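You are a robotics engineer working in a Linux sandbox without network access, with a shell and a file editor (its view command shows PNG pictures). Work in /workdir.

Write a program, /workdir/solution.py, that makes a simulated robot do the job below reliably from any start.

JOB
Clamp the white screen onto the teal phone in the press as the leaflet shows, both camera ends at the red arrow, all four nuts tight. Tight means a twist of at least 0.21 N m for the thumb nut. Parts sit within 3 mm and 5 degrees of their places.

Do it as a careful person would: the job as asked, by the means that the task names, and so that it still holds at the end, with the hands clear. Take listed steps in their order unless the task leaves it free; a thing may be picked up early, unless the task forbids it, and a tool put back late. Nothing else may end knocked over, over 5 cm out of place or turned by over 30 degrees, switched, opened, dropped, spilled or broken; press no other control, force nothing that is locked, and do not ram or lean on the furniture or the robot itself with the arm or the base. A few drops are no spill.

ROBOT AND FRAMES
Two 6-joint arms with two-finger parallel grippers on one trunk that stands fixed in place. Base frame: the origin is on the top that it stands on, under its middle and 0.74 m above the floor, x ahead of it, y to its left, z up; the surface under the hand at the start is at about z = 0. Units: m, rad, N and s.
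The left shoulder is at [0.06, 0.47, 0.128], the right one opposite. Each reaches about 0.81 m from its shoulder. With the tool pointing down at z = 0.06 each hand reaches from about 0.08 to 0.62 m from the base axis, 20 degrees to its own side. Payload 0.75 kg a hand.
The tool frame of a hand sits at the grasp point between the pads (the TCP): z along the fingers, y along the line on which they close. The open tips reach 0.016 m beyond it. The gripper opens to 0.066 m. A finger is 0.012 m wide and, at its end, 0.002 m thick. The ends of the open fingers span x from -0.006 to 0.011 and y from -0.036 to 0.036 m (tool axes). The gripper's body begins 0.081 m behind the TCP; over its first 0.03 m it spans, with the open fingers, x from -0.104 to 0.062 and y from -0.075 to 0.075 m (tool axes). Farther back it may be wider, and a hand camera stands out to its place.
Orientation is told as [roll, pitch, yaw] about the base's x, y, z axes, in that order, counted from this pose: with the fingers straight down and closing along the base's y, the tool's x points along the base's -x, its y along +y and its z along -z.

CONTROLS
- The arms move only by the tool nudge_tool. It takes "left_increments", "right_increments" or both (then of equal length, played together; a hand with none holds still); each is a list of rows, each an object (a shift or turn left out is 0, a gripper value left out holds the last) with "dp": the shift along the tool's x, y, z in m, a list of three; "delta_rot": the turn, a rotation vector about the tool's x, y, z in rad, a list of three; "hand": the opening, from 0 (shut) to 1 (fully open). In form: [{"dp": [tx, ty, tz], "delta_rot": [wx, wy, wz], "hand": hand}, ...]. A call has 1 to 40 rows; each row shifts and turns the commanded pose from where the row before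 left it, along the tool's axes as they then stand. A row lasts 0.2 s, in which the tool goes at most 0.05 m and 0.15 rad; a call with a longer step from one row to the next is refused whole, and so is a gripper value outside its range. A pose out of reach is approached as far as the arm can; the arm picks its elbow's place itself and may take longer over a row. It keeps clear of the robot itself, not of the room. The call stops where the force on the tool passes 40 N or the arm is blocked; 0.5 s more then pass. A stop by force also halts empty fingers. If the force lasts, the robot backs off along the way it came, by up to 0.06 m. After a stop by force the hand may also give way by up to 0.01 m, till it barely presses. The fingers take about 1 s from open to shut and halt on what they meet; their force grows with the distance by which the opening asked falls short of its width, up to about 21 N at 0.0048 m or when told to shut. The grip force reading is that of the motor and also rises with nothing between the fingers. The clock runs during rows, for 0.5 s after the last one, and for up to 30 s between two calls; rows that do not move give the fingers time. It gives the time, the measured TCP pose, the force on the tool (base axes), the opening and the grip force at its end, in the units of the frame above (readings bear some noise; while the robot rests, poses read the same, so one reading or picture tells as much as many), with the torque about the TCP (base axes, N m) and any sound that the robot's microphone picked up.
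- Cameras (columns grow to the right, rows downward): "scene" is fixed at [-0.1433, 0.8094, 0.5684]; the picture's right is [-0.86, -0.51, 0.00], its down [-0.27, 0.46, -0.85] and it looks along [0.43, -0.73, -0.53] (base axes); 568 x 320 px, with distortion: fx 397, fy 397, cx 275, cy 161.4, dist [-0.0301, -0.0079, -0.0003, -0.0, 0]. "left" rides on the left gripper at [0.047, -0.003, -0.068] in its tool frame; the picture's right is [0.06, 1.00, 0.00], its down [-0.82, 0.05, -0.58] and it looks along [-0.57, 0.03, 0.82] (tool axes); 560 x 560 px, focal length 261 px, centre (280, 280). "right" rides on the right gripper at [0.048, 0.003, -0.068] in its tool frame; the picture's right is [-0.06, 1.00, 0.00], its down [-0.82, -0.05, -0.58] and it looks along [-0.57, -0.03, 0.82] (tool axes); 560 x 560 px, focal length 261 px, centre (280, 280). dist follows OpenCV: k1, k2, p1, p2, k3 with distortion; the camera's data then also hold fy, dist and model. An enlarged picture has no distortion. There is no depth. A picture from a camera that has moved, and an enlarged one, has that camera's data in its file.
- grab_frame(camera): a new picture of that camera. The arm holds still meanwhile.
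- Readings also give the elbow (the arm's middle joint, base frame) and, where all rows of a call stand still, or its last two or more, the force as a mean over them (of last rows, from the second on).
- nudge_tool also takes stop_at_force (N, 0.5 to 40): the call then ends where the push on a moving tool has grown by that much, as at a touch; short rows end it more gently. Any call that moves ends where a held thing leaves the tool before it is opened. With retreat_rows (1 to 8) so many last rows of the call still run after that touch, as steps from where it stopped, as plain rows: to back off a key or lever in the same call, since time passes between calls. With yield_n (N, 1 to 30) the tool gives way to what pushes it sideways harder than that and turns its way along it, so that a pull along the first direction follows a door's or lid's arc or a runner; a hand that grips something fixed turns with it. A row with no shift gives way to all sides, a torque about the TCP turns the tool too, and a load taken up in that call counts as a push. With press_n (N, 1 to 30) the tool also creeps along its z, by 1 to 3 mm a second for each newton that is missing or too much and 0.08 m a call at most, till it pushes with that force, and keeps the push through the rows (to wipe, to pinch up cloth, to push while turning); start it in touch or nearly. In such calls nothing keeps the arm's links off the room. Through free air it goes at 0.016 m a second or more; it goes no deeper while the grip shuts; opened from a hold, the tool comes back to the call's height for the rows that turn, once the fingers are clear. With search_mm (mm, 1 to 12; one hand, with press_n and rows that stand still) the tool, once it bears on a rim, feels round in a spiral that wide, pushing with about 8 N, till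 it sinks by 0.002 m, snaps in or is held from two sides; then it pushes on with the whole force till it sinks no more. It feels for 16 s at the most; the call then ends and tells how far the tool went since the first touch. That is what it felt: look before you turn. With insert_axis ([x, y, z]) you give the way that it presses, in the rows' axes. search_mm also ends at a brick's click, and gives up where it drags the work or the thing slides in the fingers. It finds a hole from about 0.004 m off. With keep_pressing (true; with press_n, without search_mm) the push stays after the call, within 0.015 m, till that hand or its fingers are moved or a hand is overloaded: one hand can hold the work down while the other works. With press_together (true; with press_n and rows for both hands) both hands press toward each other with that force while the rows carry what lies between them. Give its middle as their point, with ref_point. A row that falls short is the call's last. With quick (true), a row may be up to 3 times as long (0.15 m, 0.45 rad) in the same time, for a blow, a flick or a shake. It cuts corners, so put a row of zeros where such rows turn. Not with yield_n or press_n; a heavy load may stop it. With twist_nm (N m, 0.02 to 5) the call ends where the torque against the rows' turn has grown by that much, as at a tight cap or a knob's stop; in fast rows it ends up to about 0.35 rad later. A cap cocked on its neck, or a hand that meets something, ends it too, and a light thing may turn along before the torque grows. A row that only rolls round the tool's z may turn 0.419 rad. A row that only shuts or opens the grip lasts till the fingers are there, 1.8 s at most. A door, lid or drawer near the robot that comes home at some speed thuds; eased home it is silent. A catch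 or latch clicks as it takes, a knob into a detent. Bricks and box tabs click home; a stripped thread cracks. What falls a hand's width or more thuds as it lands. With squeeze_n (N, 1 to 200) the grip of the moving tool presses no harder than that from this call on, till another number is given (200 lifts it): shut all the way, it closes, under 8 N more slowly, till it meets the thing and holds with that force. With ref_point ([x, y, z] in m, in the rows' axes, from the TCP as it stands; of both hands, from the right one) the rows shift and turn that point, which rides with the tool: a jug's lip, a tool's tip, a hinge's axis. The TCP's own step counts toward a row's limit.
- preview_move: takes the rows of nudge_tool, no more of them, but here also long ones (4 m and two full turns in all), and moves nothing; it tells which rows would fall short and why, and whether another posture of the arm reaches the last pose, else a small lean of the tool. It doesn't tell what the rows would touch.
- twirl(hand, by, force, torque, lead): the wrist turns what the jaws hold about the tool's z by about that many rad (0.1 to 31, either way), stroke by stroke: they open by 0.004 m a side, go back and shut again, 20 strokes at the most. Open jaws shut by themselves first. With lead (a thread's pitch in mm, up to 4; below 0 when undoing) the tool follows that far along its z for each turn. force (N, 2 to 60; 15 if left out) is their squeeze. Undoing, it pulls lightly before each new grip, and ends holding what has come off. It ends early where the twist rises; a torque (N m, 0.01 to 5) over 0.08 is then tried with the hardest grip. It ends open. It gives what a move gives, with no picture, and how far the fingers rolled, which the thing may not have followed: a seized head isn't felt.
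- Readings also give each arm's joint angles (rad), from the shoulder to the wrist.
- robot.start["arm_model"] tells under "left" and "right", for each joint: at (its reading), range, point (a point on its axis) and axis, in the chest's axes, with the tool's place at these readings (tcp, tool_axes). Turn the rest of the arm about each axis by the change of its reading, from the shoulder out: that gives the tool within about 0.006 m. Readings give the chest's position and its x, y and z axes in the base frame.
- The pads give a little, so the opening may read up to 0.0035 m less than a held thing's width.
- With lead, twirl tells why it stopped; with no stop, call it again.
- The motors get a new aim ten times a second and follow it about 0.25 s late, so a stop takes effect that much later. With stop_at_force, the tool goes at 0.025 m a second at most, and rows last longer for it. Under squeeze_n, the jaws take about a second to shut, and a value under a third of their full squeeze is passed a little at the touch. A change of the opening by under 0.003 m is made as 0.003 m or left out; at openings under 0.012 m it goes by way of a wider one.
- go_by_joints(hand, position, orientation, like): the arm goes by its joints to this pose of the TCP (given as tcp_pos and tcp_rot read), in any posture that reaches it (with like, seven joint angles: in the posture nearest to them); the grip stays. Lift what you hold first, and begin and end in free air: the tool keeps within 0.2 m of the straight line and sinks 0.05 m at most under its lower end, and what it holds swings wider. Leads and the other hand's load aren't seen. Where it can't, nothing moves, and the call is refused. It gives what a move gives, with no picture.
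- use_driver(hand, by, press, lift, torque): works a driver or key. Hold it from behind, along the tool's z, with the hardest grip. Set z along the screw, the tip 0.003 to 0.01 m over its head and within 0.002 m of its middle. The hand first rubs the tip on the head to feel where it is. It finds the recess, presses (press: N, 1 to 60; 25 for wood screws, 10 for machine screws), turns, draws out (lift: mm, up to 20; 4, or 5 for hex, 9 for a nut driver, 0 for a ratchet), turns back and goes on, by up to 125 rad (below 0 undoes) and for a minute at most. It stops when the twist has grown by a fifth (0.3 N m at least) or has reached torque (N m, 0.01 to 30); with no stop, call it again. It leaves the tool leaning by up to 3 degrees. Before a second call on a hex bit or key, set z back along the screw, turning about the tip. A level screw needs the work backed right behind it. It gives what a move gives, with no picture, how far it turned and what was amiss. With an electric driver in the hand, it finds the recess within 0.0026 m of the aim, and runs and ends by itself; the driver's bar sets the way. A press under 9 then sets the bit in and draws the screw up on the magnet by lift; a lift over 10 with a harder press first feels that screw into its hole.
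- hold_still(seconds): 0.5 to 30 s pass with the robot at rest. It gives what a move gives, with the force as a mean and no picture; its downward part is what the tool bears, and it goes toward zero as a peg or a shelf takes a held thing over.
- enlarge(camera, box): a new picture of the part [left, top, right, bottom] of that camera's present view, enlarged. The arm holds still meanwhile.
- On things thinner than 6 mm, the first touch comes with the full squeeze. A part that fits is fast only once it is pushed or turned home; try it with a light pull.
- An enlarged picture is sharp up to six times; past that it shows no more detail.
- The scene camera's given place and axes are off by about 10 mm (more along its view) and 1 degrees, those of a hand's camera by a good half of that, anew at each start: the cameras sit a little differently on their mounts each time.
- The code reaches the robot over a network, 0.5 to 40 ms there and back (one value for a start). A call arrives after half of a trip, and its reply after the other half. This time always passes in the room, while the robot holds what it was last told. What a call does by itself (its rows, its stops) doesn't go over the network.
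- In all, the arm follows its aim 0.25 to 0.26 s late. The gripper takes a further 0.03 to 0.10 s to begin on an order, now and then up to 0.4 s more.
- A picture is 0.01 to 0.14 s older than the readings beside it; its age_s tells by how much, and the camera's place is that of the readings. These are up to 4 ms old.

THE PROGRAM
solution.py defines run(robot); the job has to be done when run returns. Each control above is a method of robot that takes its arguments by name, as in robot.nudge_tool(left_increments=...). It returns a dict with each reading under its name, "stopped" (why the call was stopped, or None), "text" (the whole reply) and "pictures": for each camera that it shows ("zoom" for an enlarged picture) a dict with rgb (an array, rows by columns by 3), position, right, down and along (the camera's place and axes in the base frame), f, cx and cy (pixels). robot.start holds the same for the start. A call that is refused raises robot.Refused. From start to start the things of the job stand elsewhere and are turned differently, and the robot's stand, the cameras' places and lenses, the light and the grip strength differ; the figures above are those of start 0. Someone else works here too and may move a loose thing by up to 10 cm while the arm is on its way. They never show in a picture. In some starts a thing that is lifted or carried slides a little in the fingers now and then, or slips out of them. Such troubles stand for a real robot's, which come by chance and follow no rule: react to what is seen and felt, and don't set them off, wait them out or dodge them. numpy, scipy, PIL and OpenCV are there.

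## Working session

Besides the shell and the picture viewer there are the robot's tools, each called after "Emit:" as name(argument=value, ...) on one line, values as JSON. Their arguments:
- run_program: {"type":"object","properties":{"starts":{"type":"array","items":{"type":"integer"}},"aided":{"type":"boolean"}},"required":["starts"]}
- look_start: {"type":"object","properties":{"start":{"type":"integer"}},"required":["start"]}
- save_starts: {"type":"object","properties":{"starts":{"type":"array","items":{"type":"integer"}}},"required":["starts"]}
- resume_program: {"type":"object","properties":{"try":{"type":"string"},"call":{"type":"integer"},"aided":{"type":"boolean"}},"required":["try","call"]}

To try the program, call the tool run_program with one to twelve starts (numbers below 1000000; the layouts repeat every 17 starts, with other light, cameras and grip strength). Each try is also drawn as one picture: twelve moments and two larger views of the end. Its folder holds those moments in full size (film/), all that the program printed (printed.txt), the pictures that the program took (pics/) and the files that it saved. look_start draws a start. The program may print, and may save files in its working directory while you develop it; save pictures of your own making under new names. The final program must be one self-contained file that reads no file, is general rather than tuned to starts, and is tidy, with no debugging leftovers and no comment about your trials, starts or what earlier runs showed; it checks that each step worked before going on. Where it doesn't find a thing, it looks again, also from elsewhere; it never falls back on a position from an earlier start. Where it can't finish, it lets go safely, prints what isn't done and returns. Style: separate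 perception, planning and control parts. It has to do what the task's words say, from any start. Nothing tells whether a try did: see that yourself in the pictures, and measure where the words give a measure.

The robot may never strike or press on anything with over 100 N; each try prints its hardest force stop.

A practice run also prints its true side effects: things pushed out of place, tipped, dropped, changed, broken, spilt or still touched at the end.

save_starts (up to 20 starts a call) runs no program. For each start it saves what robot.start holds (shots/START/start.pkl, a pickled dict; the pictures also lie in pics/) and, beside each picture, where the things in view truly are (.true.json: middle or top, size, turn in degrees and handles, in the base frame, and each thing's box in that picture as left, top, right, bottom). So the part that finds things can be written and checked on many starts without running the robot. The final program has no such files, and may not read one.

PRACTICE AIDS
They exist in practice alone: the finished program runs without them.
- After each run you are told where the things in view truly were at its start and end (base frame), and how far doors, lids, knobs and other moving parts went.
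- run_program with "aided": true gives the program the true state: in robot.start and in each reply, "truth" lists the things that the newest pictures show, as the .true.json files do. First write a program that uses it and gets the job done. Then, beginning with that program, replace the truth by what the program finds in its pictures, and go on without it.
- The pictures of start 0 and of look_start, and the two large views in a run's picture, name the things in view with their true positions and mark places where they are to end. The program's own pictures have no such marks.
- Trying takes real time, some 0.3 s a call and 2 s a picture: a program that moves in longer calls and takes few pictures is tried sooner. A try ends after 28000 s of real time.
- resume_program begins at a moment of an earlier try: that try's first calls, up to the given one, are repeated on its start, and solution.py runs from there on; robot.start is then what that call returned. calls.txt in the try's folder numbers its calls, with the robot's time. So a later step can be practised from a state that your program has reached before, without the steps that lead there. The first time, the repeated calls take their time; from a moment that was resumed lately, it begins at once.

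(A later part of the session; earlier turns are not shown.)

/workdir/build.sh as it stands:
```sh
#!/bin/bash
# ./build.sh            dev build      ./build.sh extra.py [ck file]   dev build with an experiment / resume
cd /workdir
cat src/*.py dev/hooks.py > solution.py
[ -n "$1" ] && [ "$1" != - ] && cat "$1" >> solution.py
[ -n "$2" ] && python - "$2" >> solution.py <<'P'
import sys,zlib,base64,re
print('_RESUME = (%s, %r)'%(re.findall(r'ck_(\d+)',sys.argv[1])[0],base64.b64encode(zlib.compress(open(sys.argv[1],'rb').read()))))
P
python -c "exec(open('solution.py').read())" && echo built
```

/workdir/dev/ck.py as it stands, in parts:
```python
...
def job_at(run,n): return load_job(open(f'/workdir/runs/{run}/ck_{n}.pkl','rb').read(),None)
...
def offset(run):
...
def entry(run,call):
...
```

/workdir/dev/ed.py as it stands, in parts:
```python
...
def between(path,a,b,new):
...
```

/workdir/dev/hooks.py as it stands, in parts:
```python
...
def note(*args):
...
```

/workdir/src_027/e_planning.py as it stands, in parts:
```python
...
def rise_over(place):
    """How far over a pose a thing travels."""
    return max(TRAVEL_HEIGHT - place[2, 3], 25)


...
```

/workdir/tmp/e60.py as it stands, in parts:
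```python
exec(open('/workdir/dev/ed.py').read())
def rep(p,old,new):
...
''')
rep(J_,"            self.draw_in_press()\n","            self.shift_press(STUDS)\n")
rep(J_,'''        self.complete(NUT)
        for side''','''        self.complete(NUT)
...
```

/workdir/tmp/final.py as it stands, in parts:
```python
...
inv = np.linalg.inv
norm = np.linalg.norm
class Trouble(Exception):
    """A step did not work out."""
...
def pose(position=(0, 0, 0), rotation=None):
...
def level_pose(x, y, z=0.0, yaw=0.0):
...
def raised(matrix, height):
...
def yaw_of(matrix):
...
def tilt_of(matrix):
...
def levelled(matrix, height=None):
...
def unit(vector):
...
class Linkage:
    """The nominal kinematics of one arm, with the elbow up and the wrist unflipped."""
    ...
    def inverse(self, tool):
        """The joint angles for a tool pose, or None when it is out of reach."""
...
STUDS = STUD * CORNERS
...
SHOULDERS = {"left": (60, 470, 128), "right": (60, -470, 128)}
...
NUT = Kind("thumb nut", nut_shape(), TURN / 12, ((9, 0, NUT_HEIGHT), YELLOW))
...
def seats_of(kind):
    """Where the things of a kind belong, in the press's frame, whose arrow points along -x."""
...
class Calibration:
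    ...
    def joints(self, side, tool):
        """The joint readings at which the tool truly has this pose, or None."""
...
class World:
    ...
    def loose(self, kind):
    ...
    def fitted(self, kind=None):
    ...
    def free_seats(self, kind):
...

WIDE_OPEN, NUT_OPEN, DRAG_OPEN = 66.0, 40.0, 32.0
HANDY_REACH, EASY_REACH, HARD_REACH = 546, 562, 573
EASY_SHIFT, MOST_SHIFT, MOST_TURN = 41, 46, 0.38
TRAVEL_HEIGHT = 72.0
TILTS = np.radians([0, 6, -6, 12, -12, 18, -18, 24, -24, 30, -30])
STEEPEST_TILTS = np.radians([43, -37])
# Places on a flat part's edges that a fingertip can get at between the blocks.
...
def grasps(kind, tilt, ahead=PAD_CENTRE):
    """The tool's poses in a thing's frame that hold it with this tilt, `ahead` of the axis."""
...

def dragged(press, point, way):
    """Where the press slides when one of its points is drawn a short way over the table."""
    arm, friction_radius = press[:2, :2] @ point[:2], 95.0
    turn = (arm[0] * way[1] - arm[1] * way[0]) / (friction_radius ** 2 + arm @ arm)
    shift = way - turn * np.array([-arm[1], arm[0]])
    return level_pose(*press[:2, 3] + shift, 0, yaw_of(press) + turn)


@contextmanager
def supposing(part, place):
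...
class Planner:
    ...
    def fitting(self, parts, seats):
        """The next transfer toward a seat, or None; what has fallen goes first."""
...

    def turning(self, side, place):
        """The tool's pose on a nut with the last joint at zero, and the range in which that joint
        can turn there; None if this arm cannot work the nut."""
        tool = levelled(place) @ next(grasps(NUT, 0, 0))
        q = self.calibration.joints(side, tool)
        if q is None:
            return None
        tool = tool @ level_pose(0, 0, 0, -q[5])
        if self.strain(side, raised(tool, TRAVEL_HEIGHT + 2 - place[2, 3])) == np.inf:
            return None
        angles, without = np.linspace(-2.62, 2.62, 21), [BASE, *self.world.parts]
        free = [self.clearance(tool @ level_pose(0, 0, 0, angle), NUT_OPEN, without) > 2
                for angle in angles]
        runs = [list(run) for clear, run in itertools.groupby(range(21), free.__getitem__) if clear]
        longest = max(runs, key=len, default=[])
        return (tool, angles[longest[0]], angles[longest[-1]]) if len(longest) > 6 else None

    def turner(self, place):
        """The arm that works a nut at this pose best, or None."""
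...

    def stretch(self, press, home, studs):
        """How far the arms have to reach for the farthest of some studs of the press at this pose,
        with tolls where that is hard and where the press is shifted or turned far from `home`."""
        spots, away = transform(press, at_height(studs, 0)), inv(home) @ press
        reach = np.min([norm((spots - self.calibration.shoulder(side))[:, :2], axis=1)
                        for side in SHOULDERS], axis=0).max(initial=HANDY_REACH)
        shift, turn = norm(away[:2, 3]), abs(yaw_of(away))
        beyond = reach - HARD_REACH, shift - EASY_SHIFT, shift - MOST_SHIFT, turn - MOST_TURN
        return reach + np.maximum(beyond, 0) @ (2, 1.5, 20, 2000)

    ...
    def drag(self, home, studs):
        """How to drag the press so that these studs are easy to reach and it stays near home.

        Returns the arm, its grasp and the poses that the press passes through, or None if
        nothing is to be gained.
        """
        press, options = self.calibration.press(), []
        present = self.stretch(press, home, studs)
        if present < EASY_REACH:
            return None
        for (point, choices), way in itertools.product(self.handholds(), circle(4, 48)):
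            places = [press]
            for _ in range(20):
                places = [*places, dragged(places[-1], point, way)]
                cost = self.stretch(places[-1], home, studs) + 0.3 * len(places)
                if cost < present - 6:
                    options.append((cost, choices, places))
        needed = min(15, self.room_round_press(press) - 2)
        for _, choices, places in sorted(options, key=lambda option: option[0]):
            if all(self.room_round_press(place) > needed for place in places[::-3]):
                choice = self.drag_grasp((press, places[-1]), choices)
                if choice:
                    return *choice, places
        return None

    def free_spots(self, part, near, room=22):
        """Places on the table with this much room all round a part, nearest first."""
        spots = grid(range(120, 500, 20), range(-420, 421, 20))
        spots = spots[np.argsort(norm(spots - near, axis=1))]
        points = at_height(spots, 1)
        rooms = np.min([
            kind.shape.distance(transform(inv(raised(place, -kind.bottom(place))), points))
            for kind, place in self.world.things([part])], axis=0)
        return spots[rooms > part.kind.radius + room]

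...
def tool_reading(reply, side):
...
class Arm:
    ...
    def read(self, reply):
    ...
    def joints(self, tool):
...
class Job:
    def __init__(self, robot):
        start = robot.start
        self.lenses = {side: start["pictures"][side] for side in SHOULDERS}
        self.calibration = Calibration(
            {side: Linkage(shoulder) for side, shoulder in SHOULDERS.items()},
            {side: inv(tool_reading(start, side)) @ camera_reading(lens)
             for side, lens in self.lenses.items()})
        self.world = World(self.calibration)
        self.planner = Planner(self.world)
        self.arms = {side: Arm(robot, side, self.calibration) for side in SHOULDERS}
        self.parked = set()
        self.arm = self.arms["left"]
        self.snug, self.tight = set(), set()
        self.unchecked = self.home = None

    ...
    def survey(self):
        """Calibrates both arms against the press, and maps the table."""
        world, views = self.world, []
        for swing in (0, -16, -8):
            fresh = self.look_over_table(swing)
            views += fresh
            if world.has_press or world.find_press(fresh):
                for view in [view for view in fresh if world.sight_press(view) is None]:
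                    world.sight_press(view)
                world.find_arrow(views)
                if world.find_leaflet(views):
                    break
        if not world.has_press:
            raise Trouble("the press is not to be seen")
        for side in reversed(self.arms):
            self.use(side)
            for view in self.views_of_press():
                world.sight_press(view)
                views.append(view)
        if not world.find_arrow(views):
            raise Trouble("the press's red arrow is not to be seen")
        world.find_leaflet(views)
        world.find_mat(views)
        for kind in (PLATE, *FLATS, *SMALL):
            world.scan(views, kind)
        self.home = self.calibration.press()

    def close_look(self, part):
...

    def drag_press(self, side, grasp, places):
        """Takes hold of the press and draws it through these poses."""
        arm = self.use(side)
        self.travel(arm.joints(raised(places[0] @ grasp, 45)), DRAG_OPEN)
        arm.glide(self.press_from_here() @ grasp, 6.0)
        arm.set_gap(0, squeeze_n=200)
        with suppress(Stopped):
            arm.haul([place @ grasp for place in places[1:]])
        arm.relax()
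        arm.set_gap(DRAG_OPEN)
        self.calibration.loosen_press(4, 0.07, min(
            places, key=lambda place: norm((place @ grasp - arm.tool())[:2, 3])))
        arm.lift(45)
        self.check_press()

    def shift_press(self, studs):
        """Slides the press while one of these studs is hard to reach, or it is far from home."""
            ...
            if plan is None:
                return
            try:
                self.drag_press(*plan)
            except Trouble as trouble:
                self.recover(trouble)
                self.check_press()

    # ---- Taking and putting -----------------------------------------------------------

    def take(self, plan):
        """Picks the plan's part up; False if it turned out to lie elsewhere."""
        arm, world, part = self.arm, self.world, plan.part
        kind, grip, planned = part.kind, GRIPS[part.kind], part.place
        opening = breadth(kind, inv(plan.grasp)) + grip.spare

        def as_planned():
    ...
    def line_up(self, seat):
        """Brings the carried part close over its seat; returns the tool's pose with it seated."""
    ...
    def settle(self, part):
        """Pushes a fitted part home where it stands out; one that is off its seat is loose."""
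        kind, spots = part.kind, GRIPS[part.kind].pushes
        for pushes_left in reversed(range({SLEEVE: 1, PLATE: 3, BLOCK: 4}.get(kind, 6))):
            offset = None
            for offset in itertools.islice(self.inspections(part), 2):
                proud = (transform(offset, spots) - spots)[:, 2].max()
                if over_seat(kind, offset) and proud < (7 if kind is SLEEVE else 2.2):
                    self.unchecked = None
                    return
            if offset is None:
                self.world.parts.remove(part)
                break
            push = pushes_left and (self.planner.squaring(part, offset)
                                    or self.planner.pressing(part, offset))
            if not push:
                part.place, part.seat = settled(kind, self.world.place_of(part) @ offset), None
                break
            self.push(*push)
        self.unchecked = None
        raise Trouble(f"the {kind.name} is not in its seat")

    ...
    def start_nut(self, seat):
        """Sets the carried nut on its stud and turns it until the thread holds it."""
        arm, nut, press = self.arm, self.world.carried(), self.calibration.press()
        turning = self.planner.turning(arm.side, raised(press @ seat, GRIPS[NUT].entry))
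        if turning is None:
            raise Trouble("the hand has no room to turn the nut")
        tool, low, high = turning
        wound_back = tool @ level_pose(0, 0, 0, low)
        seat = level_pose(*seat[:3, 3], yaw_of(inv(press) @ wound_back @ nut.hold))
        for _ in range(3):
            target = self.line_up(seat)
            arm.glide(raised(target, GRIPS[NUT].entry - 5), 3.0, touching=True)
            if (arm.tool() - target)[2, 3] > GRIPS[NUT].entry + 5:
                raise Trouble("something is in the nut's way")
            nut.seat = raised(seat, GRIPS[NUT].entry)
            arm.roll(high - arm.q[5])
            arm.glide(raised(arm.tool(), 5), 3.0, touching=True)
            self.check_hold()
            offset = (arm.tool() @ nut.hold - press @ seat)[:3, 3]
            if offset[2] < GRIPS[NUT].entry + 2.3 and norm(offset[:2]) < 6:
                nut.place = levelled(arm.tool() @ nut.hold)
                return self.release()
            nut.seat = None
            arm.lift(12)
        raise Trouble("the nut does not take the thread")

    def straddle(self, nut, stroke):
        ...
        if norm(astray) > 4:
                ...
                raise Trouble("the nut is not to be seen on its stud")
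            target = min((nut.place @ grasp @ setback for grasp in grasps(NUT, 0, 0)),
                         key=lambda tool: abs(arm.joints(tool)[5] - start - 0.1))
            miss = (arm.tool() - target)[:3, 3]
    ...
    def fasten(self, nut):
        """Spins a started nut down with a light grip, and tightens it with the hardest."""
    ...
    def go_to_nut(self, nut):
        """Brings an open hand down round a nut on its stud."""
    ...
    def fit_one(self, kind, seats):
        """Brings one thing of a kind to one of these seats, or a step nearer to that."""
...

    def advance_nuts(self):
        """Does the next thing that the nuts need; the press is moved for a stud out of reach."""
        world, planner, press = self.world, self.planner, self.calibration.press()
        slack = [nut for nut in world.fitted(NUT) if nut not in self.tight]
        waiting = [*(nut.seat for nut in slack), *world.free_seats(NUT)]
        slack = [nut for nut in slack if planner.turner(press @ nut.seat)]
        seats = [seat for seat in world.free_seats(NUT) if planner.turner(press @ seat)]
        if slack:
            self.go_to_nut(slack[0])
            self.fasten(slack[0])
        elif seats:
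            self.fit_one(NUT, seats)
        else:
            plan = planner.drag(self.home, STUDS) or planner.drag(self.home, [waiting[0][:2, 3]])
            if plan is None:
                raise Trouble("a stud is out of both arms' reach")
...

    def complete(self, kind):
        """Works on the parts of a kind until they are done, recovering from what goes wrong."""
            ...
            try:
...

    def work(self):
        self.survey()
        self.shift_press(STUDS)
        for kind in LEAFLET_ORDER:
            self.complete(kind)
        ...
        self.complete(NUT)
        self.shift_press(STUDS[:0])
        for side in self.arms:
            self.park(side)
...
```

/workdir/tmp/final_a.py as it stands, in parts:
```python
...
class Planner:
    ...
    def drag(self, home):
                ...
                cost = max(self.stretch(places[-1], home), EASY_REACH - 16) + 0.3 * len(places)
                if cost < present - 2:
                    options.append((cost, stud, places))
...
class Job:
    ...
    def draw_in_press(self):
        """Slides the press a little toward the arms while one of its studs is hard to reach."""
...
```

```bash
cd /workdir; cat > tmp/x4.py <<'E'
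exec(open('/workdir/dev/ck.py').read())
for run,side,a,b in (('057_start203','right',539,552),('057_start203','right',1290,1298),('056_start203','left',66,84),('056_start217','right',80,102)):
    print(run)
    for c in range(a,b):
        n,kw,r=entry(run,c)
        if n!='nudge_tool' or side+'_tcp_pos' not in r: continue
        t=tool_reading(r,side);rows=kw.get(side+'_increments',[])
        dp=sum((np.array(x.get('dp',[0,0,0])) for x in rows),np.zeros(3))*1e3
        print(c,t[:3,3].round(1),'cmd',(t[:3,:3]@dp).round(1),'F',r[side+'_wrist_force'],'gap',r[side+'_finger_gap'],'bend %.2f'%(LK[side].inverse(t)[2]-.196),r['stopped'] and 'STOP')
E
python tmp/x4.py
```

```text
057_start203
540 [354.2  -5.1  78.2] cmd [  4.   -2.6 -65.5] F [2.0, 2.6, 5.8] gap 0.0319 bend 0.96 None
541 [354.   -4.7  77.9] cmd [0. 0. 0.] F [-0.5, 1.1, 6.2] gap 0.0198 bend 0.96 None
542 [354.3  -4.6  78. ] cmd [2.6 2.2 5. ] F [-12.1, -17.8, -1.8] gap 0.0198 bend 0.95 None
543 [355.6  -3.5  78.1] cmd [ 5.6  0.2 -0. ] F [-17.6, -22.9, -0.6] gap 0.0198 bend 0.93 None
544 [355.7  -3.4  78.1] cmd [ 2.5 -5.  -5.7] F [-8.0, -1.3, 9.5] gap 0.0198 bend 0.93 None
545 [355.9  -3.5  78.1] cmd [ 3.2 -1.2 -0.4] F [-15.2, -10.2, 8.2] gap 0.0198 bend 0.93 None
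546 [356.   -3.5  78.1] cmd [5.4 2.4 4.8] F [-24.8, -24.8, 2.5] gap 0.0198 bend 0.93 None
547 [356.1  -3.4  78.1] cmd [ 3.1 -1.1 -0.4] F [-26.9, -26.7, 3.0] gap 0.0198 bend 0.92 None
548 [356.2  -3.1  77.9] cmd [ 0.6 -4.6 -5.6] F [-14.7, -2.1, 13.5] gap 0.0198 bend 0.92 None
549 [357.9  -2.6  77.9] cmd [5.4 2.2 4.9] F [1.2, -0.6, -1.5] gap 0.0198 bend 0.91 STOP
550 [357.8  -2.6  77.9] cmd [0. 0. 0.] F [1.1, -0.7, -0.5] gap 0.0198 bend 0.91 None
551 [357.7  -2.6  77.9] cmd [0. 0. 0.] F [5.7, 9.6, 1.8] gap 0.0319 bend 0.91 None
057_start203
1291 [355.3  -6.6  77.5] cmd [  2.7  -3.7 -67.6] F [-0.7, 0.2, 4.3] gap 0.0319 bend 0.97 None
1292 [355.2  -6.2  76.7] cmd [0. 0. 0.] F [-4.3, -6.5, 2.6] gap 0.0198 bend 0.97 None
1293 [355.5  -6.1  76.8] cmd [3.1 3.5 4.9] F [-9.4, -13.3, 1.6] gap 0.0198 bend 0.95 None
1294 [355.7  -6.1  76.8] cmd [6.7 1.2 0.4] F [-21.6, -29.0, -0.5] gap 0.0198 bend 0.94 None
1295 [356.   -5.5  76.9] cmd [ 8.1 -0.2  0. ] F [8.0, 12.7, 7.6] gap 0.0198 bend 0.92 STOP
1296 [356.   -5.5  76.9] cmd [0. 0. 0.] F [7.9, 12.6, 6.4] gap 0.0198 bend 0.92 None
1297 [355.9  -6.1  72.6] cmd [0. 0. 0.] F [2.1, 2.6, -0.5] gap 0.0319 bend 0.94 None
056_start203
67 [488.7  48.4  38.2] cmd [  0.6  -0.2 -43.6] F [1.9, -2.8, 5.2] gap 0.0301 bend 0.94 None
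68 [488.9  48.4  36.8] cmd [0. 0. 0.] F [2.4, -2.3, 6.7] gap 0.0077 bend 0.95 None
69 [488.8  48.6  36.5] cmd [-3.2 -2.8 25.8] F [24.4, -18.7, -5.6] gap 0.0077 bend 0.97 None
70 [486.1  52.9  36.5] cmd [-6.   0.7  1.5] F [25.4, -17.5, -7.4] gap 0.0077 bend 1.00 None
71 [483.1  58.2  36.4] cmd [-7.8 -0.4  1. ] F [24.3, -12.8, -7.5] gap 0.0077 bend 1.03 None
72 [482.   59.7  36.2] cmd [-4.9 -3.5  1.6] F [23.9, -8.7, -9.4] gap 0.0077 bend 1.04 None
73 [479.2  62.7  36.2] cmd [-7.1 -3.1  1. ] F [30.9, -11.2, -9.1] gap 0.0077 bend 1.07 None
74 [474.7  65.   36.4] cmd [-7.6 -1.7  0.1] F [30.4, -9.3, -9.3] gap 0.0077 bend 1.09 None
75 [474.   65.3  36.4] cmd [-4.9 -3.8  1.1] F [31.4, -6.6, -8.2] gap 0.0077 bend 1.10 None
76 [465.5  62.5  36.6] cmd [-7.7 -1.6 -0.1] F [28.5, -3.1, -9.3] gap 0.0081 bend 1.12 None
77 [459.1  59.7  36.9] cmd [-5.2 -3.6  1.2] F [28.0, -4.0, -10.2] gap 0.0081 bend 1.13 None
78 [452.4  57.9  37.2] cmd [-6.4 -2.6  1. ] F [28.2, -5.5, -9.8] gap 0.0077 bend 1.15 None
79 [445.4  54.5  37.4] cmd [-5.3 -1.6  0.9] F [25.3, -4.3, -11.2] gap 0.0077 bend 1.17 None
80 [440.4  55.3  37.4] cmd [-4.6  1.3  0.5] F [29.3, -8.6, -10.1] gap 0.0077 bend 1.19 None
81 [440.4  54.9  37.6] cmd [ 23.9  25.5 -21.8] F [-8.1, 9.6, -2.0] gap 0.0077 bend 1.19 None
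82 [440.4  54.9  37.7] cmd [0. 0. 0.] F [-1.7, 1.0, -1.1] gap 0.0298 bend 1.19 None
83 [441.5  55.   82.9] cmd [ 1.9 -2.9 59.3] F [0.2, 0.3, -7.1] gap 0.0298 bend 1.12 None
056_start217
81 [492.3 -95.4  39.5] cmd [ -0.1  -4.4 -42.3] F [1.3, 2.1, 4.8] gap 0.03 bend 0.90 None
82 [490.5 -94.5  39. ] cmd [0. 0. 0.] F [-0.1, 1.4, 6.3] gap 0.0078 bend 0.90 None
83 [490.4 -94.6  39.3] cmd [-3.3  5.5 24.9] F [22.7, 16.4, -4.4] gap 0.0078 bend 0.92 None
84 [488.7 -96.3  39.4] cmd [-5.6  1.6  1.3] F [18.4, 12.0, -8.6] gap 0.0078 bend 0.95 None
85 [484.5 -99.3  39.5] cmd [-8.6  2.7  1.1] F [21.1, 9.9, -8.8] gap 0.0078 bend 0.98 None
86 [483.3 -99.9  39.5] cmd [-4.8  4.8  1.2] F [27.2, 10.0, -5.5] gap 0.0078 bend 0.99 None
87 [ 480.4 -101.5   39.4] cmd [-6.5  3.7  0.6] F [26.6, 7.3, -7.5] gap 0.0078 bend 1.01 None
88 [ 476.9 -102.5   39.4] cmd [-6.4  3.9  0.5] F [29.1, 5.1, -6.5] gap 0.0078 bend 1.04 None
89 [469.3 -98.7  40.3] cmd [-0.2  5.4  5.4] F [2.4, -14.7, -16.0] gap 0.008 bend 1.04 None
90 [463.2 -90.8  41.4] cmd [-0.9  3.9  0.6] F [-3.9, -16.0, -16.5] gap 0.0078 bend 1.03 None
91 [463.8 -89.7  40.5] cmd [ -0.8  -3.2 -23. ] F [-14.3, -26.4, -3.4] gap 0.0078 bend 1.01 None
92 [466.8 -86.4  45. ] cmd [ 4.7  3.3 24.7] F [-1.0, -13.3, -12.6] gap 0.0078 bend 1.00 None
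93 [465.5 -87.8  41. ] cmd [-3.1 -5.1 -6.6] F [19.3, 6.1, -3.8] gap 0.0078 bend 1.01 None
94 [464.8 -88.5  41.5] cmd [2.9 1.  5.4] F [-2.9, -11.4, -15.1] gap 0.0078 bend 1.01 None
95 [464.6 -88.6  41.9] cmd [ 1.4 -0.7  0.3] F [-5.7, -14.5, -16.2] gap 0.0078 bend 1.01 None
96 [465.7 -87.7  42.2] cmd [2.3 0.  0.3] F [0.5, -9.0, -13.8] gap 0.0078 bend 1.01 None
97 [465.1 -88.2  42. ] cmd [-0.5 -2.2 -0.4] F [-6.7, -12.4, -15.5] gap 0.0078 bend 1.01 None
98 [465.7 -87.5  43.4] cmd [2.3 0.  0.3] F [-6.2, -11.9, -14.8] gap 0.0078 bend 1.00 None
99 [465.8 -87.4  43.4] cmd [ 0.8 -1.3 -0.7] F [-3.8, -8.8, -13.9] gap 0.0078 bend 1.00 None
100 [466.7 -86.8  43.6] cmd [ 0.7 -1.4 -0.7] F [0.8, -4.2, -12.6] gap 0.0078 bend 1.00 None
101 [466.2 -87.5  41.3] cmd [  1.6 -12.  -18.1] F [0.1, -0.4, -2.3] gap 0.0078 bend 1.00 None
```

```bash
cd /workdir; cp -r src src_057; cp src_054/b_things.py src/; cat > tmp/e61.py <<'E'
exec(open('/workdir/dev/ed.py').read())
def rep(p,old,new):
    s=open(p).read(); assert s.count(old)==1,(p,s.count(old),old); open(p,'w').write(s.replace(old,new))
def old(p,a,b):
    s=open(p.replace('/src/','/src_054/')).read(); i=s.index(a); return s[i:s.index(b,i)]
# the drag as it was, but with no tiny steps
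between(L,'WIDE_OPEN, NUT_OPEN,','TRAVEL_HEIGHT =',old(L,'WIDE_OPEN, NUT_OPEN,','TRAVEL_HEIGHT ='))
between(L,'def dragged(','@contextmanager',old(L,'def dragged(','@contextmanager'))
between(L,'    def stretch(self','    def free_spots(',old(L,'    def stretch(self','    def free_spots('))
rep(L,'if cost < present - 2:','if cost < present - 6:')
between(J,'    def drag_press(self','    # ---- Taking and putting',old(J,'    def drag_press(self','    # ---- Taking and putting'))
rep(J,'self.unchecked = self.home = None','self.unchecked = None')
rep(J,'        self.home = self.calibration.press()\n','')
rep(J,'self.shift_press(STUDS)\n','self.draw_in_press()\n')
rep(J,'        self.shift_press(STUDS[:0])\n','')
between(J,'    def advance_nuts(self','    def complete(self','''    def advance_nuts(self):
        """Does the next thing that the nuts need."""
        world, planner, press = self.world, self.planner, self.calibration.press()
        slack = [nut for nut in world.fitted(NUT) if nut not in self.tight]
        turners = [(planner.turner(press @ seat), press @ seat) for seat in world.free_seats(NUT)]
        seats = [inv(press) @ planner.leaning(side, place) for side, place in turners if side]
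        if slack:
            self.go_to_nut(slack[0])
            self.fasten(slack[0])
        elif seats:
            self.fit_one(NUT, seats)
        else:
            raise Trouble("a stud is out of both arms' reach")

''')
rep(L,'TRAVEL_HEIGHT = 72.0\n','TRAVEL_HEIGHT = 72.0\nNUT_LEANS = np.radians(np.arange(0, 5.1, 0.5))\n')
rep(L,'''    def turning(self, side, place):
''','''    def leaning(self, side, place):
        """A nut's pose on its stud, leaned toward an arm by as little as brings it within reach.

        The pads give enough to turn an upright nut with a hand that leans so.
        """
        upright, grasp = levelled(place), next(grasps(NUT, 0, 0))
        axis = np.cross((0, 0, 1), unit((SHOULDERS[side] - place[:3, 3]) * (1, 1, 0)))
        for lean in NUT_LEANS:
            leaning = pose(place[:3, 3], cv2.Rodrigues(lean * axis)[0] @ upright[:3, :3])
            q = self.calibration.joints(side, raised(leaning @ grasp, TRAVEL_HEIGHT - place[2, 3]))
            if q is not None and q[2] > Linkage.ELBOW_BEND + 0.37:
                break
        return leaning

    def turning(self, side, place):
''')
rep(L,'tool = levelled(place) @ next(grasps(NUT, 0, 0))','tool = self.leaning(side, place) @ next(grasps(NUT, 0, 0))')
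rep(L,'TRAVEL_HEIGHT + 2 - place[2, 3]','TRAVEL_HEIGHT - place[2, 3]')
rep(J,'''        seat = level_pose(*seat[:3, 3], yaw_of(inv(press) @ wound_back @ nut.hold))
        for _ in range(3):
            target = self.line_up(seat)
''','''        seat = level_pose(*seat[:3, 3], yaw_of(inv(press) @ wound_back @ nut.hold))
        for _ in range(3):
            target = self.line_up(inv(press) @ self.planner.leaning(arm.side, press @ seat))
            note("lean", np.degrees(np.pi - tilt_of(target)), "bend", arm.q[2] - 0.196)
''')
rep(J,'norm(offset[:2]) < 6:','norm(offset[:2]) < 10:')
rep(J,'''            target = min((nut.place @ grasp @ setback for grasp in grasps(NUT, 0, 0)),
''','''            leaning = self.planner.leaning(arm.side, nut.place)
            target = min((leaning @ grasp @ setback for grasp in grasps(NUT, 0, 0)),
''')
E
python tmp/e61.py && python dev/final.py tmp/final.py; diff -r src_054 src | grep -v "^---" | cut -c1-130; cat > tmp/x5.py <<'E'
exec(open('/workdir/dev/ck.py').read())
for d in (0,5,12,20,28,36):
    job=job_at('056_start203',536);cal=job.calibration;pl=job.planner;cal.state[0]+=d;press=cal.press()
    out=[]
    for s in seats_of(NUT):
        side=pl.turner(press@s)
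        if side:
            lp=pl.leaning(side,press@s);p=pl.fitting(job.world.loose(NUT),[inv(press)@lp])
            out.append((side,round(np.degrees(tilt_of(lp)),1),p and (p.side,round(p.cost,1),p.seat is not None)))
        else: out.append(None)
    print(d,out)
E
python tmp/x5.py
```

```text
2987 lines; over 100: 0 ; over 105: 0
diff -r src_054/d_world.py src/d_world.py
372a373,374
>     if kind is NUT:
>         return norm(offset[:2, 3]) < 5 and tilt_of(offset) < 0.15
385c387,388
<         for start in (place, *(levelled(place) @ from_twist((0, 0, 0, *lean, 0)) for lean in leans)):
>         leaning = [levelled(place) @ from_twist((0, 0, 0, *lean, 0)) for lean in leans]
>         for start in (place, *leaning):
diff -r src_054/e_planning.py src/e_planning.py
10a11
> NUT_LEANS = np.radians(np.arange(0, 5.1, 0.5))
246c247,248
<         choice, depth = self.fingertips_at(point, [part]), proud.max() + (10 if kind is PLATE else 6)
>         choice = self.fingertips_at(point, [part])
>         depth = proud.max() + (10 if kind is PLATE else 6)
387a390,403
>     def leaning(self, side, place):
>         """A nut's pose on its stud, leaned toward an arm by as little as brings it within reach.
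> 
>         The pads give enough to turn an upright nut with a hand that leans so.
>         """
>         upright, grasp = levelled(place), next(grasps(NUT, 0, 0))
>         axis = np.cross((0, 0, 1), unit((SHOULDERS[side] - place[:3, 3]) * (1, 1, 0)))
>         for lean in NUT_LEANS:
>             leaning = pose(place[:3, 3], cv2.Rodrigues(lean * axis)[0] @ upright[:3, :3])
>             q = self.calibration.joints(side, raised(leaning @ grasp, TRAVEL_HEIGHT - place[2, 3]))
>             if q is not None and q[2] > Linkage.ELBOW_BEND + 0.37:
>                 break
>         return leaning
> 
391c407
<         tool = levelled(place) @ next(grasps(NUT, 0, 0))
>         tool = self.leaning(side, place) @ next(grasps(NUT, 0, 0))
396c412
<         if self.strain(side, raised(tool, rise_over(NUT, place))) == np.inf:
>         if self.strain(side, raised(tool, TRAVEL_HEIGHT - place[2, 3])) == np.inf:
459c475
<                 if cost < present - 2:
>                 if cost < present - 6:
diff -r src_054/g_job.py src/g_job.py
373d372
<             arm.glide(raised(self.press_from_here() @ seat @ inv(part.hold), entry + 11))
374a374,376
>             arm.glide(raised(press @ seat @ inv(part.hold), entry + 11))
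>             with suppress(Trouble):
>                 press = self.press_from_here()
504c506,507
<             target = self.line_up(seat)
>             target = self.line_up(inv(press) @ self.planner.leaning(arm.side, press @ seat))
>             note("lean", np.degrees(np.pi - tilt_of(target)), "bend", arm.q[2] - 0.196)
515c518
<             if offset[2] < GRIPS[NUT].entry + 0.3 and norm(offset[:2]) < 6:
>             if offset[2] < GRIPS[NUT].entry + 2.3 and norm(offset[:2]) < 10:
544c547,548
<             target = min((nut.place @ grasp @ setback for grasp in grasps(NUT, 0, 0)),
>             leaning = self.planner.leaning(arm.side, nut.place)
>             target = min((leaning @ grasp @ setback for grasp in grasps(NUT, 0, 0)),
589a594,595
>                     if nut.seat[2, 3] > STUD_TOP - 0.5:  # It takes the thread under a light push.
>                         arm.glide(raised(arm.tool(), -3), 3.0, touching=True)
705c711
<         world, press = self.world, self.calibration.press()
>         world, planner, press = self.world, self.planner, self.calibration.press()
707c713,714
<         seats = [seat for seat in world.free_seats(NUT) if self.planner.turner(press @ seat)]
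>         turners = [(planner.turner(press @ seat), press @ seat) for seat in world.free_seats(NUT)]
>         seats = [inv(press) @ planner.leaning(side, place) for side, place in turners if side]
0 [('left', np.float64(0.5), ('left', np.float64(4.1), True)), ('left', np.float64(0.0), ('left', np.float64(0.0), True)), ('right', np.float64(0.0), ('right', np.float64(0.0), True)), ('right', np.float64(0.0), ('right', np.float64(3.5), True))]
5 [('left', np.float64(1.5), ('left', np.float64(4.0), True)), ('left', np.float64(0.0), ('left', np.float64(0.0), True)), ('right', np.float64(0.0), ('right', np.float64(0.0), True)), ('right', np.float64(0.5), ('right', np.float64(3.9), True))]
12 [('left', np.float64(3.0), ('left', np.float64(3.9), True)), ('left', np.float64(0.0), ('left', np.float64(0.0), True)), ('right', np.float64(0.0), ('right', np.float64(0.0), True)), ('right', np.float64(1.5), ('right', np.float64(4.2), True))]
20 [('left', np.float64(4.0), ('left', np.float64(4.4), True)), ('left', np.float64(0.0), ('left', np.float64(0.0), True)), ('right', np.float64(0.0), ('right', np.float64(0.0), True)), ('right', np.float64(3.0), ('right', np.float64(4.3), True))]
28 [('left', np.float64(5.0), ('left', np.float64(4.9), True)), ('left', np.float64(0.0), ('left', np.float64(0.0), True)), ('right', np.float64(0.0), ('right', np.float64(0.0), True)), ('right', np.float64(4.5), ('right', np.float64(4.4), True))]
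36 [None, ('left', np.float64(0.0), ('left', np.float64(0.0), True)), ('right', np.float64(0.0), ('right', np.float64(0.0), True)), ('right', np.float64(5.0), ('right', np.float64(5.5), True))]
```

```bash
cd /workdir; cat > tmp/t6.py <<'E'

EASY_SHIFT, MOST_SHIFT = 22, 25
NUT_LEANS = np.radians(np.arange(3, 5.1, 0.5))
E
./build.sh tmp/t6.py runs/056_start203/ck_63.pkl
```

```text
built
```

Emit:
resume_program(try="056_start203", call=63, aided=true)

```text
start 203: the program ran to its end; ended at 1703 s after 1271 calls; force stops 0; side effects: none; picture: runs/058_start203/film.png
truly, at the start (base frame, m): press base middle [0.398, 0.0, 0.028], turned -2.0 degrees; silicone pad middle [0.252, 0.345, 0.013], turned -98.0 degrees; teal phone body middle [0.273, 0.494, 0.014], turned -98.0 degrees; screen bezel middle [0.339, 0.333, 0.012], turned -98.0 degrees; white touch screen middle [0.36, 0.481, 0.012], turned -98.0 degrees; yellow cushion middle [0.426, 0.32, 0.014], turned -98.0 degrees; corner block middle [0.336, 0.103, 0.012], turned -42.0 degrees; spacer sleeve middle [0.132, -0.268, 0.011], turned 81.0 degrees; corner block middle [0.337, -0.227, 0.012], turned 103.0 degrees; spacer sleeve middle [0.219, 0.207, 0.011], turned 8.0 degrees; corner block middle [0.274, 0.156, 0.012], turned 2.0 degrees; spacer sleeve middle [0.335, -0.144, 0.011], turned 178.0 degrees; corner block middle [0.169, 0.025, 0.012], turned -87.0 degrees; spacer sleeve middle [0.107, -0.126, 0.011], turned -142.0 degrees; pressure plate middle [0.441, -0.249, 0.02], turned -87.0 degrees; thumb nut middle [0.187, 0.088, 0.008], turned 163.0 degrees
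truly, at the end (base frame, m): press base middle [0.375, -0.005, 0.028], turned 3.0 degrees; spacer sleeve middle [0.463, -0.045, 0.029], turned 25.0 degrees; pressure plate middle [0.375, -0.005, 0.059], turned -177.0 degrees; thumb nut middle [0.286, 0.036, 0.057], turned 173.0 degrees; thumb nut middle [0.292, -0.056, 0.057], turned 93.0 degrees; thumb nut middle [0.464, -0.045, 0.057], turned -102.0 degrees; thumb nut middle [0.458, 0.047, 0.057], turned -100.0 degrees; phone parts rest middle [0.345, 0.408, 0.006], turned -98.0 degrees
```

```bash
cd /workdir; grep "stretch\|lean\|started\|TWIST\|TROUBLE\|ODD\|DONE\|end;" runs/058_start203/out.txt | cut -c1-130; grep "twist" runs/058_start203/out.txt | sed 's/ idle 0//; s/\[(array(\[[^]]*\]),/yaw/; s/, 0, \[.*//' | awk '{printf "%s/%s/%s/%s  ", $4,$6,$8,$10} NR%8==0{print ""}' | tail -24
```

```text
[63 0s] stretch 681.08 [0. 0. 0. 0. 0. 0.] ('left', 8)
[93 140s] stretch 620.99 [-23.64  -5.25   0.     0.     0.     5.19] ('right', 2)
[114 170s] stretch 610.29 [-22.81  -3.27   0.     0.     0.     6.38] None
[596 813s] lean 3.34 bend 1.19
[601 820s] started [-1.43  0.67  5.51] [(array([286.,  36.,  62.]), 23.0, 0, [0.055, 0.07])]
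[681 922s] TWIST 0.41
[708 961s] lean 3.4 bend 1.31
[713 968s] started [-0.68  0.27  5.28] [(array([286.,  36.,  57.]), 177.0, 0, [0.049, 0.064])]
[802 1078s] TWIST 0.11
[829 1105s] TWIST 0.43
[855 1140s] lean 3.45 bend 0.47
[860 1147s] started [-1.34 -1.22  5.96] [(array([286.,  36.,  57.]), 177.0, 0, [0.049, 0.064])]
[1033 1338s] TWIST 0.37
[1082 1412s] lean 4.72 bend 0.52
[1087 1419s] started [-1.93  1.69  5.68] [(array([286.,  36.,  57.]), 177.0, 0, [0.049, 0.064])]
[1219 1573s] TWIST 0.39
[1253 1609s] TWIST 0.44
[1276 1633s] TWIST 0.44
[1304 1667s] TWIST 0.38
[1328 1693s] TWIST 0.39
[1334 1703s] DONE
[1334 1703s] end; real 2142 s, cpu 128 s
0.05/-2.436/25.1/-30.0  0.10/-2.380/25.1/-33.0  0.10/-2.286/25.1/-39.0  0.06/-2.157/25.1/-47.0  0.10/-2.029/25.4/-54.0  0.08/-1.899/25.4/-62.0  0.06/-1.765/25.4/-70.0  0.06/-1.640/25.4/-77.0  
0.09/-1.511/25.4/-84.0  0.08/-1.374/25.4/-92.0  0.07/-1.251/25.4/-100.0  0.06/-1.122/25.4/-107.0  0.09/-0.988/25.1/-115.0  0.08/-0.860/25.1/-123.0  0.06/-0.731/25.1/-130.0  0.07/-0.601/25.1/-137.0  
0.09/-0.468/25.1/-145.0  0.08/-0.336/25.1/-153.0  0.07/-0.212/25.1/-160.0  0.08/-0.080/25.1/-167.0  0.13/0.039/25.1/-174.0  0.31/0.163/25.1/180.0  0.39/0.197/25.1/179.0  0.42/0.227/25.1/177.0  
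0.10/-1.832/25.1/177.0  0.12/-1.772/25.1/177.0  0.04/-1.673/25.4/177.0  0.06/-1.545/25.4/177.0  0.10/-1.419/25.4/177.0  0.12/-1.291/25.4/177.0  0.11/-1.156/25.1/177.0  0.04/-1.031/25.1/177.0  
0.05/-0.897/25.1/177.0  0.07/-0.769/25.1/177.0  0.08/-0.639/25.1/177.0  0.11/-0.511/25.1/177.0  0.06/-0.382/25.1/177.0  0.11/-0.251/25.1/177.0  0.12/-0.116/25.1/177.0  0.07/0.011/25.1/177.0  
0.06/0.138/25.1/177.0  0.12/0.268/25.1/177.0  0.08/0.400/25.1/177.0  0.07/0.532/25.1/177.0  0.06/0.663/25.1/177.0  0.08/0.790/25.1/177.0  0.08/0.922/25.1/177.0  0.06/1.052/25.1/177.0  
0.07/1.184/25.1/177.0  0.05/1.315/25.1/177.0  -0.01/1.445/25.1/177.0  0.09/1.573/25.4/177.0  0.11/1.707/25.4/177.0  0.05/1.835/25.1/177.0  0.06/1.962/25.1/177.0  0.06/2.092/25.1/177.0  
0.01/2.227/25.1/177.0  0.06/2.351/25.1/177.0  0.09/2.488/25.1/177.0  0.04/2.613/25.1/177.0  0.02/2.738/25.1/177.0  0.06/-1.013/25.4/177.0  0.10/-0.949/25.4/177.0  0.01/-0.858/25.4/177.0  
0.01/-0.729/25.4/177.0  0.09/-0.597/25.4/177.0  0.09/-0.467/25.1/177.0  0.11/-0.342/25.1/177.0  0.07/-0.213/25.1/177.0  0.01/-0.069/25.1/177.0  0.13/0.043/25.1/177.0  0.03/0.181/25.1/177.0  
0.10/0.315/25.1/177.0  0.28/0.431/25.1/177.0  0.18/0.466/25.1/177.0  0.25/0.497/25.1/177.0  0.29/0.526/25.1/177.0  0.35/0.561/25.1/177.0  0.36/0.593/25.1/177.0  0.42/0.626/25.4/177.0  
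0.44/0.660/25.4/177.0  0.04/-2.163/25.4/176.0  0.08/-2.107/25.4/176.0  0.06/-2.017/25.4/176.0  0.05/-1.887/25.1/176.0  -0.04/-1.751/25.1/176.0  0.07/-1.627/25.1/176.0  0.04/-1.495/25.1/176.0  
0.04/-1.366/25.1/176.0  0.06/-1.234/25.1/176.0  0.08/-1.103/25.1/176.0  0.06/-0.973/25.1/176.0  0.10/-0.843/25.1/176.0  0.08/-0.718/25.1/176.0  0.03/-0.587/25.1/176.0  0.08/-0.457/25.1/176.0  
0.07/-0.326/25.1/176.0  0.03/-0.198/25.1/176.0  0.04/-0.065/25.1/176.0  0.09/0.067/25.1/176.0  0.07/0.193/25.1/176.0  0.12/0.325/25.1/176.0  0.08/0.455/25.1/177.0  0.06/0.581/25.1/177.0  
0.08/0.716/25.1/177.0  0.07/0.840/25.1/177.0  0.10/0.978/25.1/177.0  0.11/1.098/25.1/177.0  0.16/1.228/25.1/177.0  0.28/1.348/25.1/177.0  0.32/1.382/25.1/177.0  0.35/1.421/25.4/177.0  
0.38/1.448/25.4/177.0  0.36/1.483/25.4/177.0  0.36/1.518/25.7/177.0  0.39/1.555/25.7/177.0  0.32/1.592/26.0/177.0  0.05/-1.977/25.4/177.0  0.05/-1.918/25.4/177.0  0.12/-1.824/25.4/177.0  
0.08/-1.693/25.4/177.0  0.09/-1.566/25.4/177.0  0.07/-1.435/25.4/177.0  0.08/-1.306/25.4/177.0  0.07/-1.175/25.4/177.0  0.07/-1.047/25.4/177.0  0.05/-0.917/25.4/177.0  0.04/-0.786/25.4/177.0  
0.05/-0.658/25.1/177.0  0.07/-0.530/25.1/177.0  0.07/-0.394/25.1/177.0  0.05/-0.266/25.1/177.0  0.08/-0.133/25.1/177.0  0.06/-0.010/25.1/177.0  0.06/0.122/25.1/177.0  0.08/0.256/25.1/177.0  
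0.05/0.377/25.1/177.0  0.09/0.512/25.1/177.0  0.11/0.649/25.1/177.0  0.09/0.770/25.1/177.0  0.10/0.904/25.1/177.0  0.09/1.037/25.4/177.0  0.12/1.158/25.4/177.0  0.28/1.279/25.4/177.0  
0.30/1.311/25.4/177.0  0.28/1.348/25.4/177.0  0.36/1.376/25.4/177.0  0.41/1.409/25.7/177.0  0.37/1.450/25.7/177.0  0.40/1.481/26.0/177.0  -0.01/-0.684/25.7/177.0  -0.01/-0.629/25.4/177.0  
0.37/-0.565/25.1/176.0  0.39/-0.529/25.1/175.0  0.48/-0.496/25.1/173.0  0.43/-0.858/26.4/173.0  0.44/-0.823/26.4/173.0  0.35/-0.824/26.4/173.0  0.40/-0.794/26.4/173.0  0.36/-0.760/26.4/173.0  
0.39/-0.722/26.7/173.0  0.34/-0.683/26.7/173.0  0.35/-0.653/27.0/173.0  0.44/-0.816/26.0/173.0  0.34/-0.779/26.4/173.0  0.35/-0.740/26.4/173.0  0.29/-0.703/26.7/173.0  0.25/-0.662/26.7/173.0  
0.32/-0.630/27.0/173.0  
```

```bash
cd /workdir; ls; cp -r src src_058; python dev/final.py solution.py; wc -l solution.py; python -c "import ast;ast.parse(open('solution.py').read())"; grep -n "open(\|pickle\|truth" solution.py | head
```

```text
build.sh
dev
pics
runs
shots
solution.py
src
src_023
src_027
src_029
src_030
src_035
src_038
src_039
src_040
src_042
src_048
src_051
src_054
src_057
src_mid
start0
tmp
2987 lines; over 100: 0 ; over 105: 0
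2986 solution.py
```

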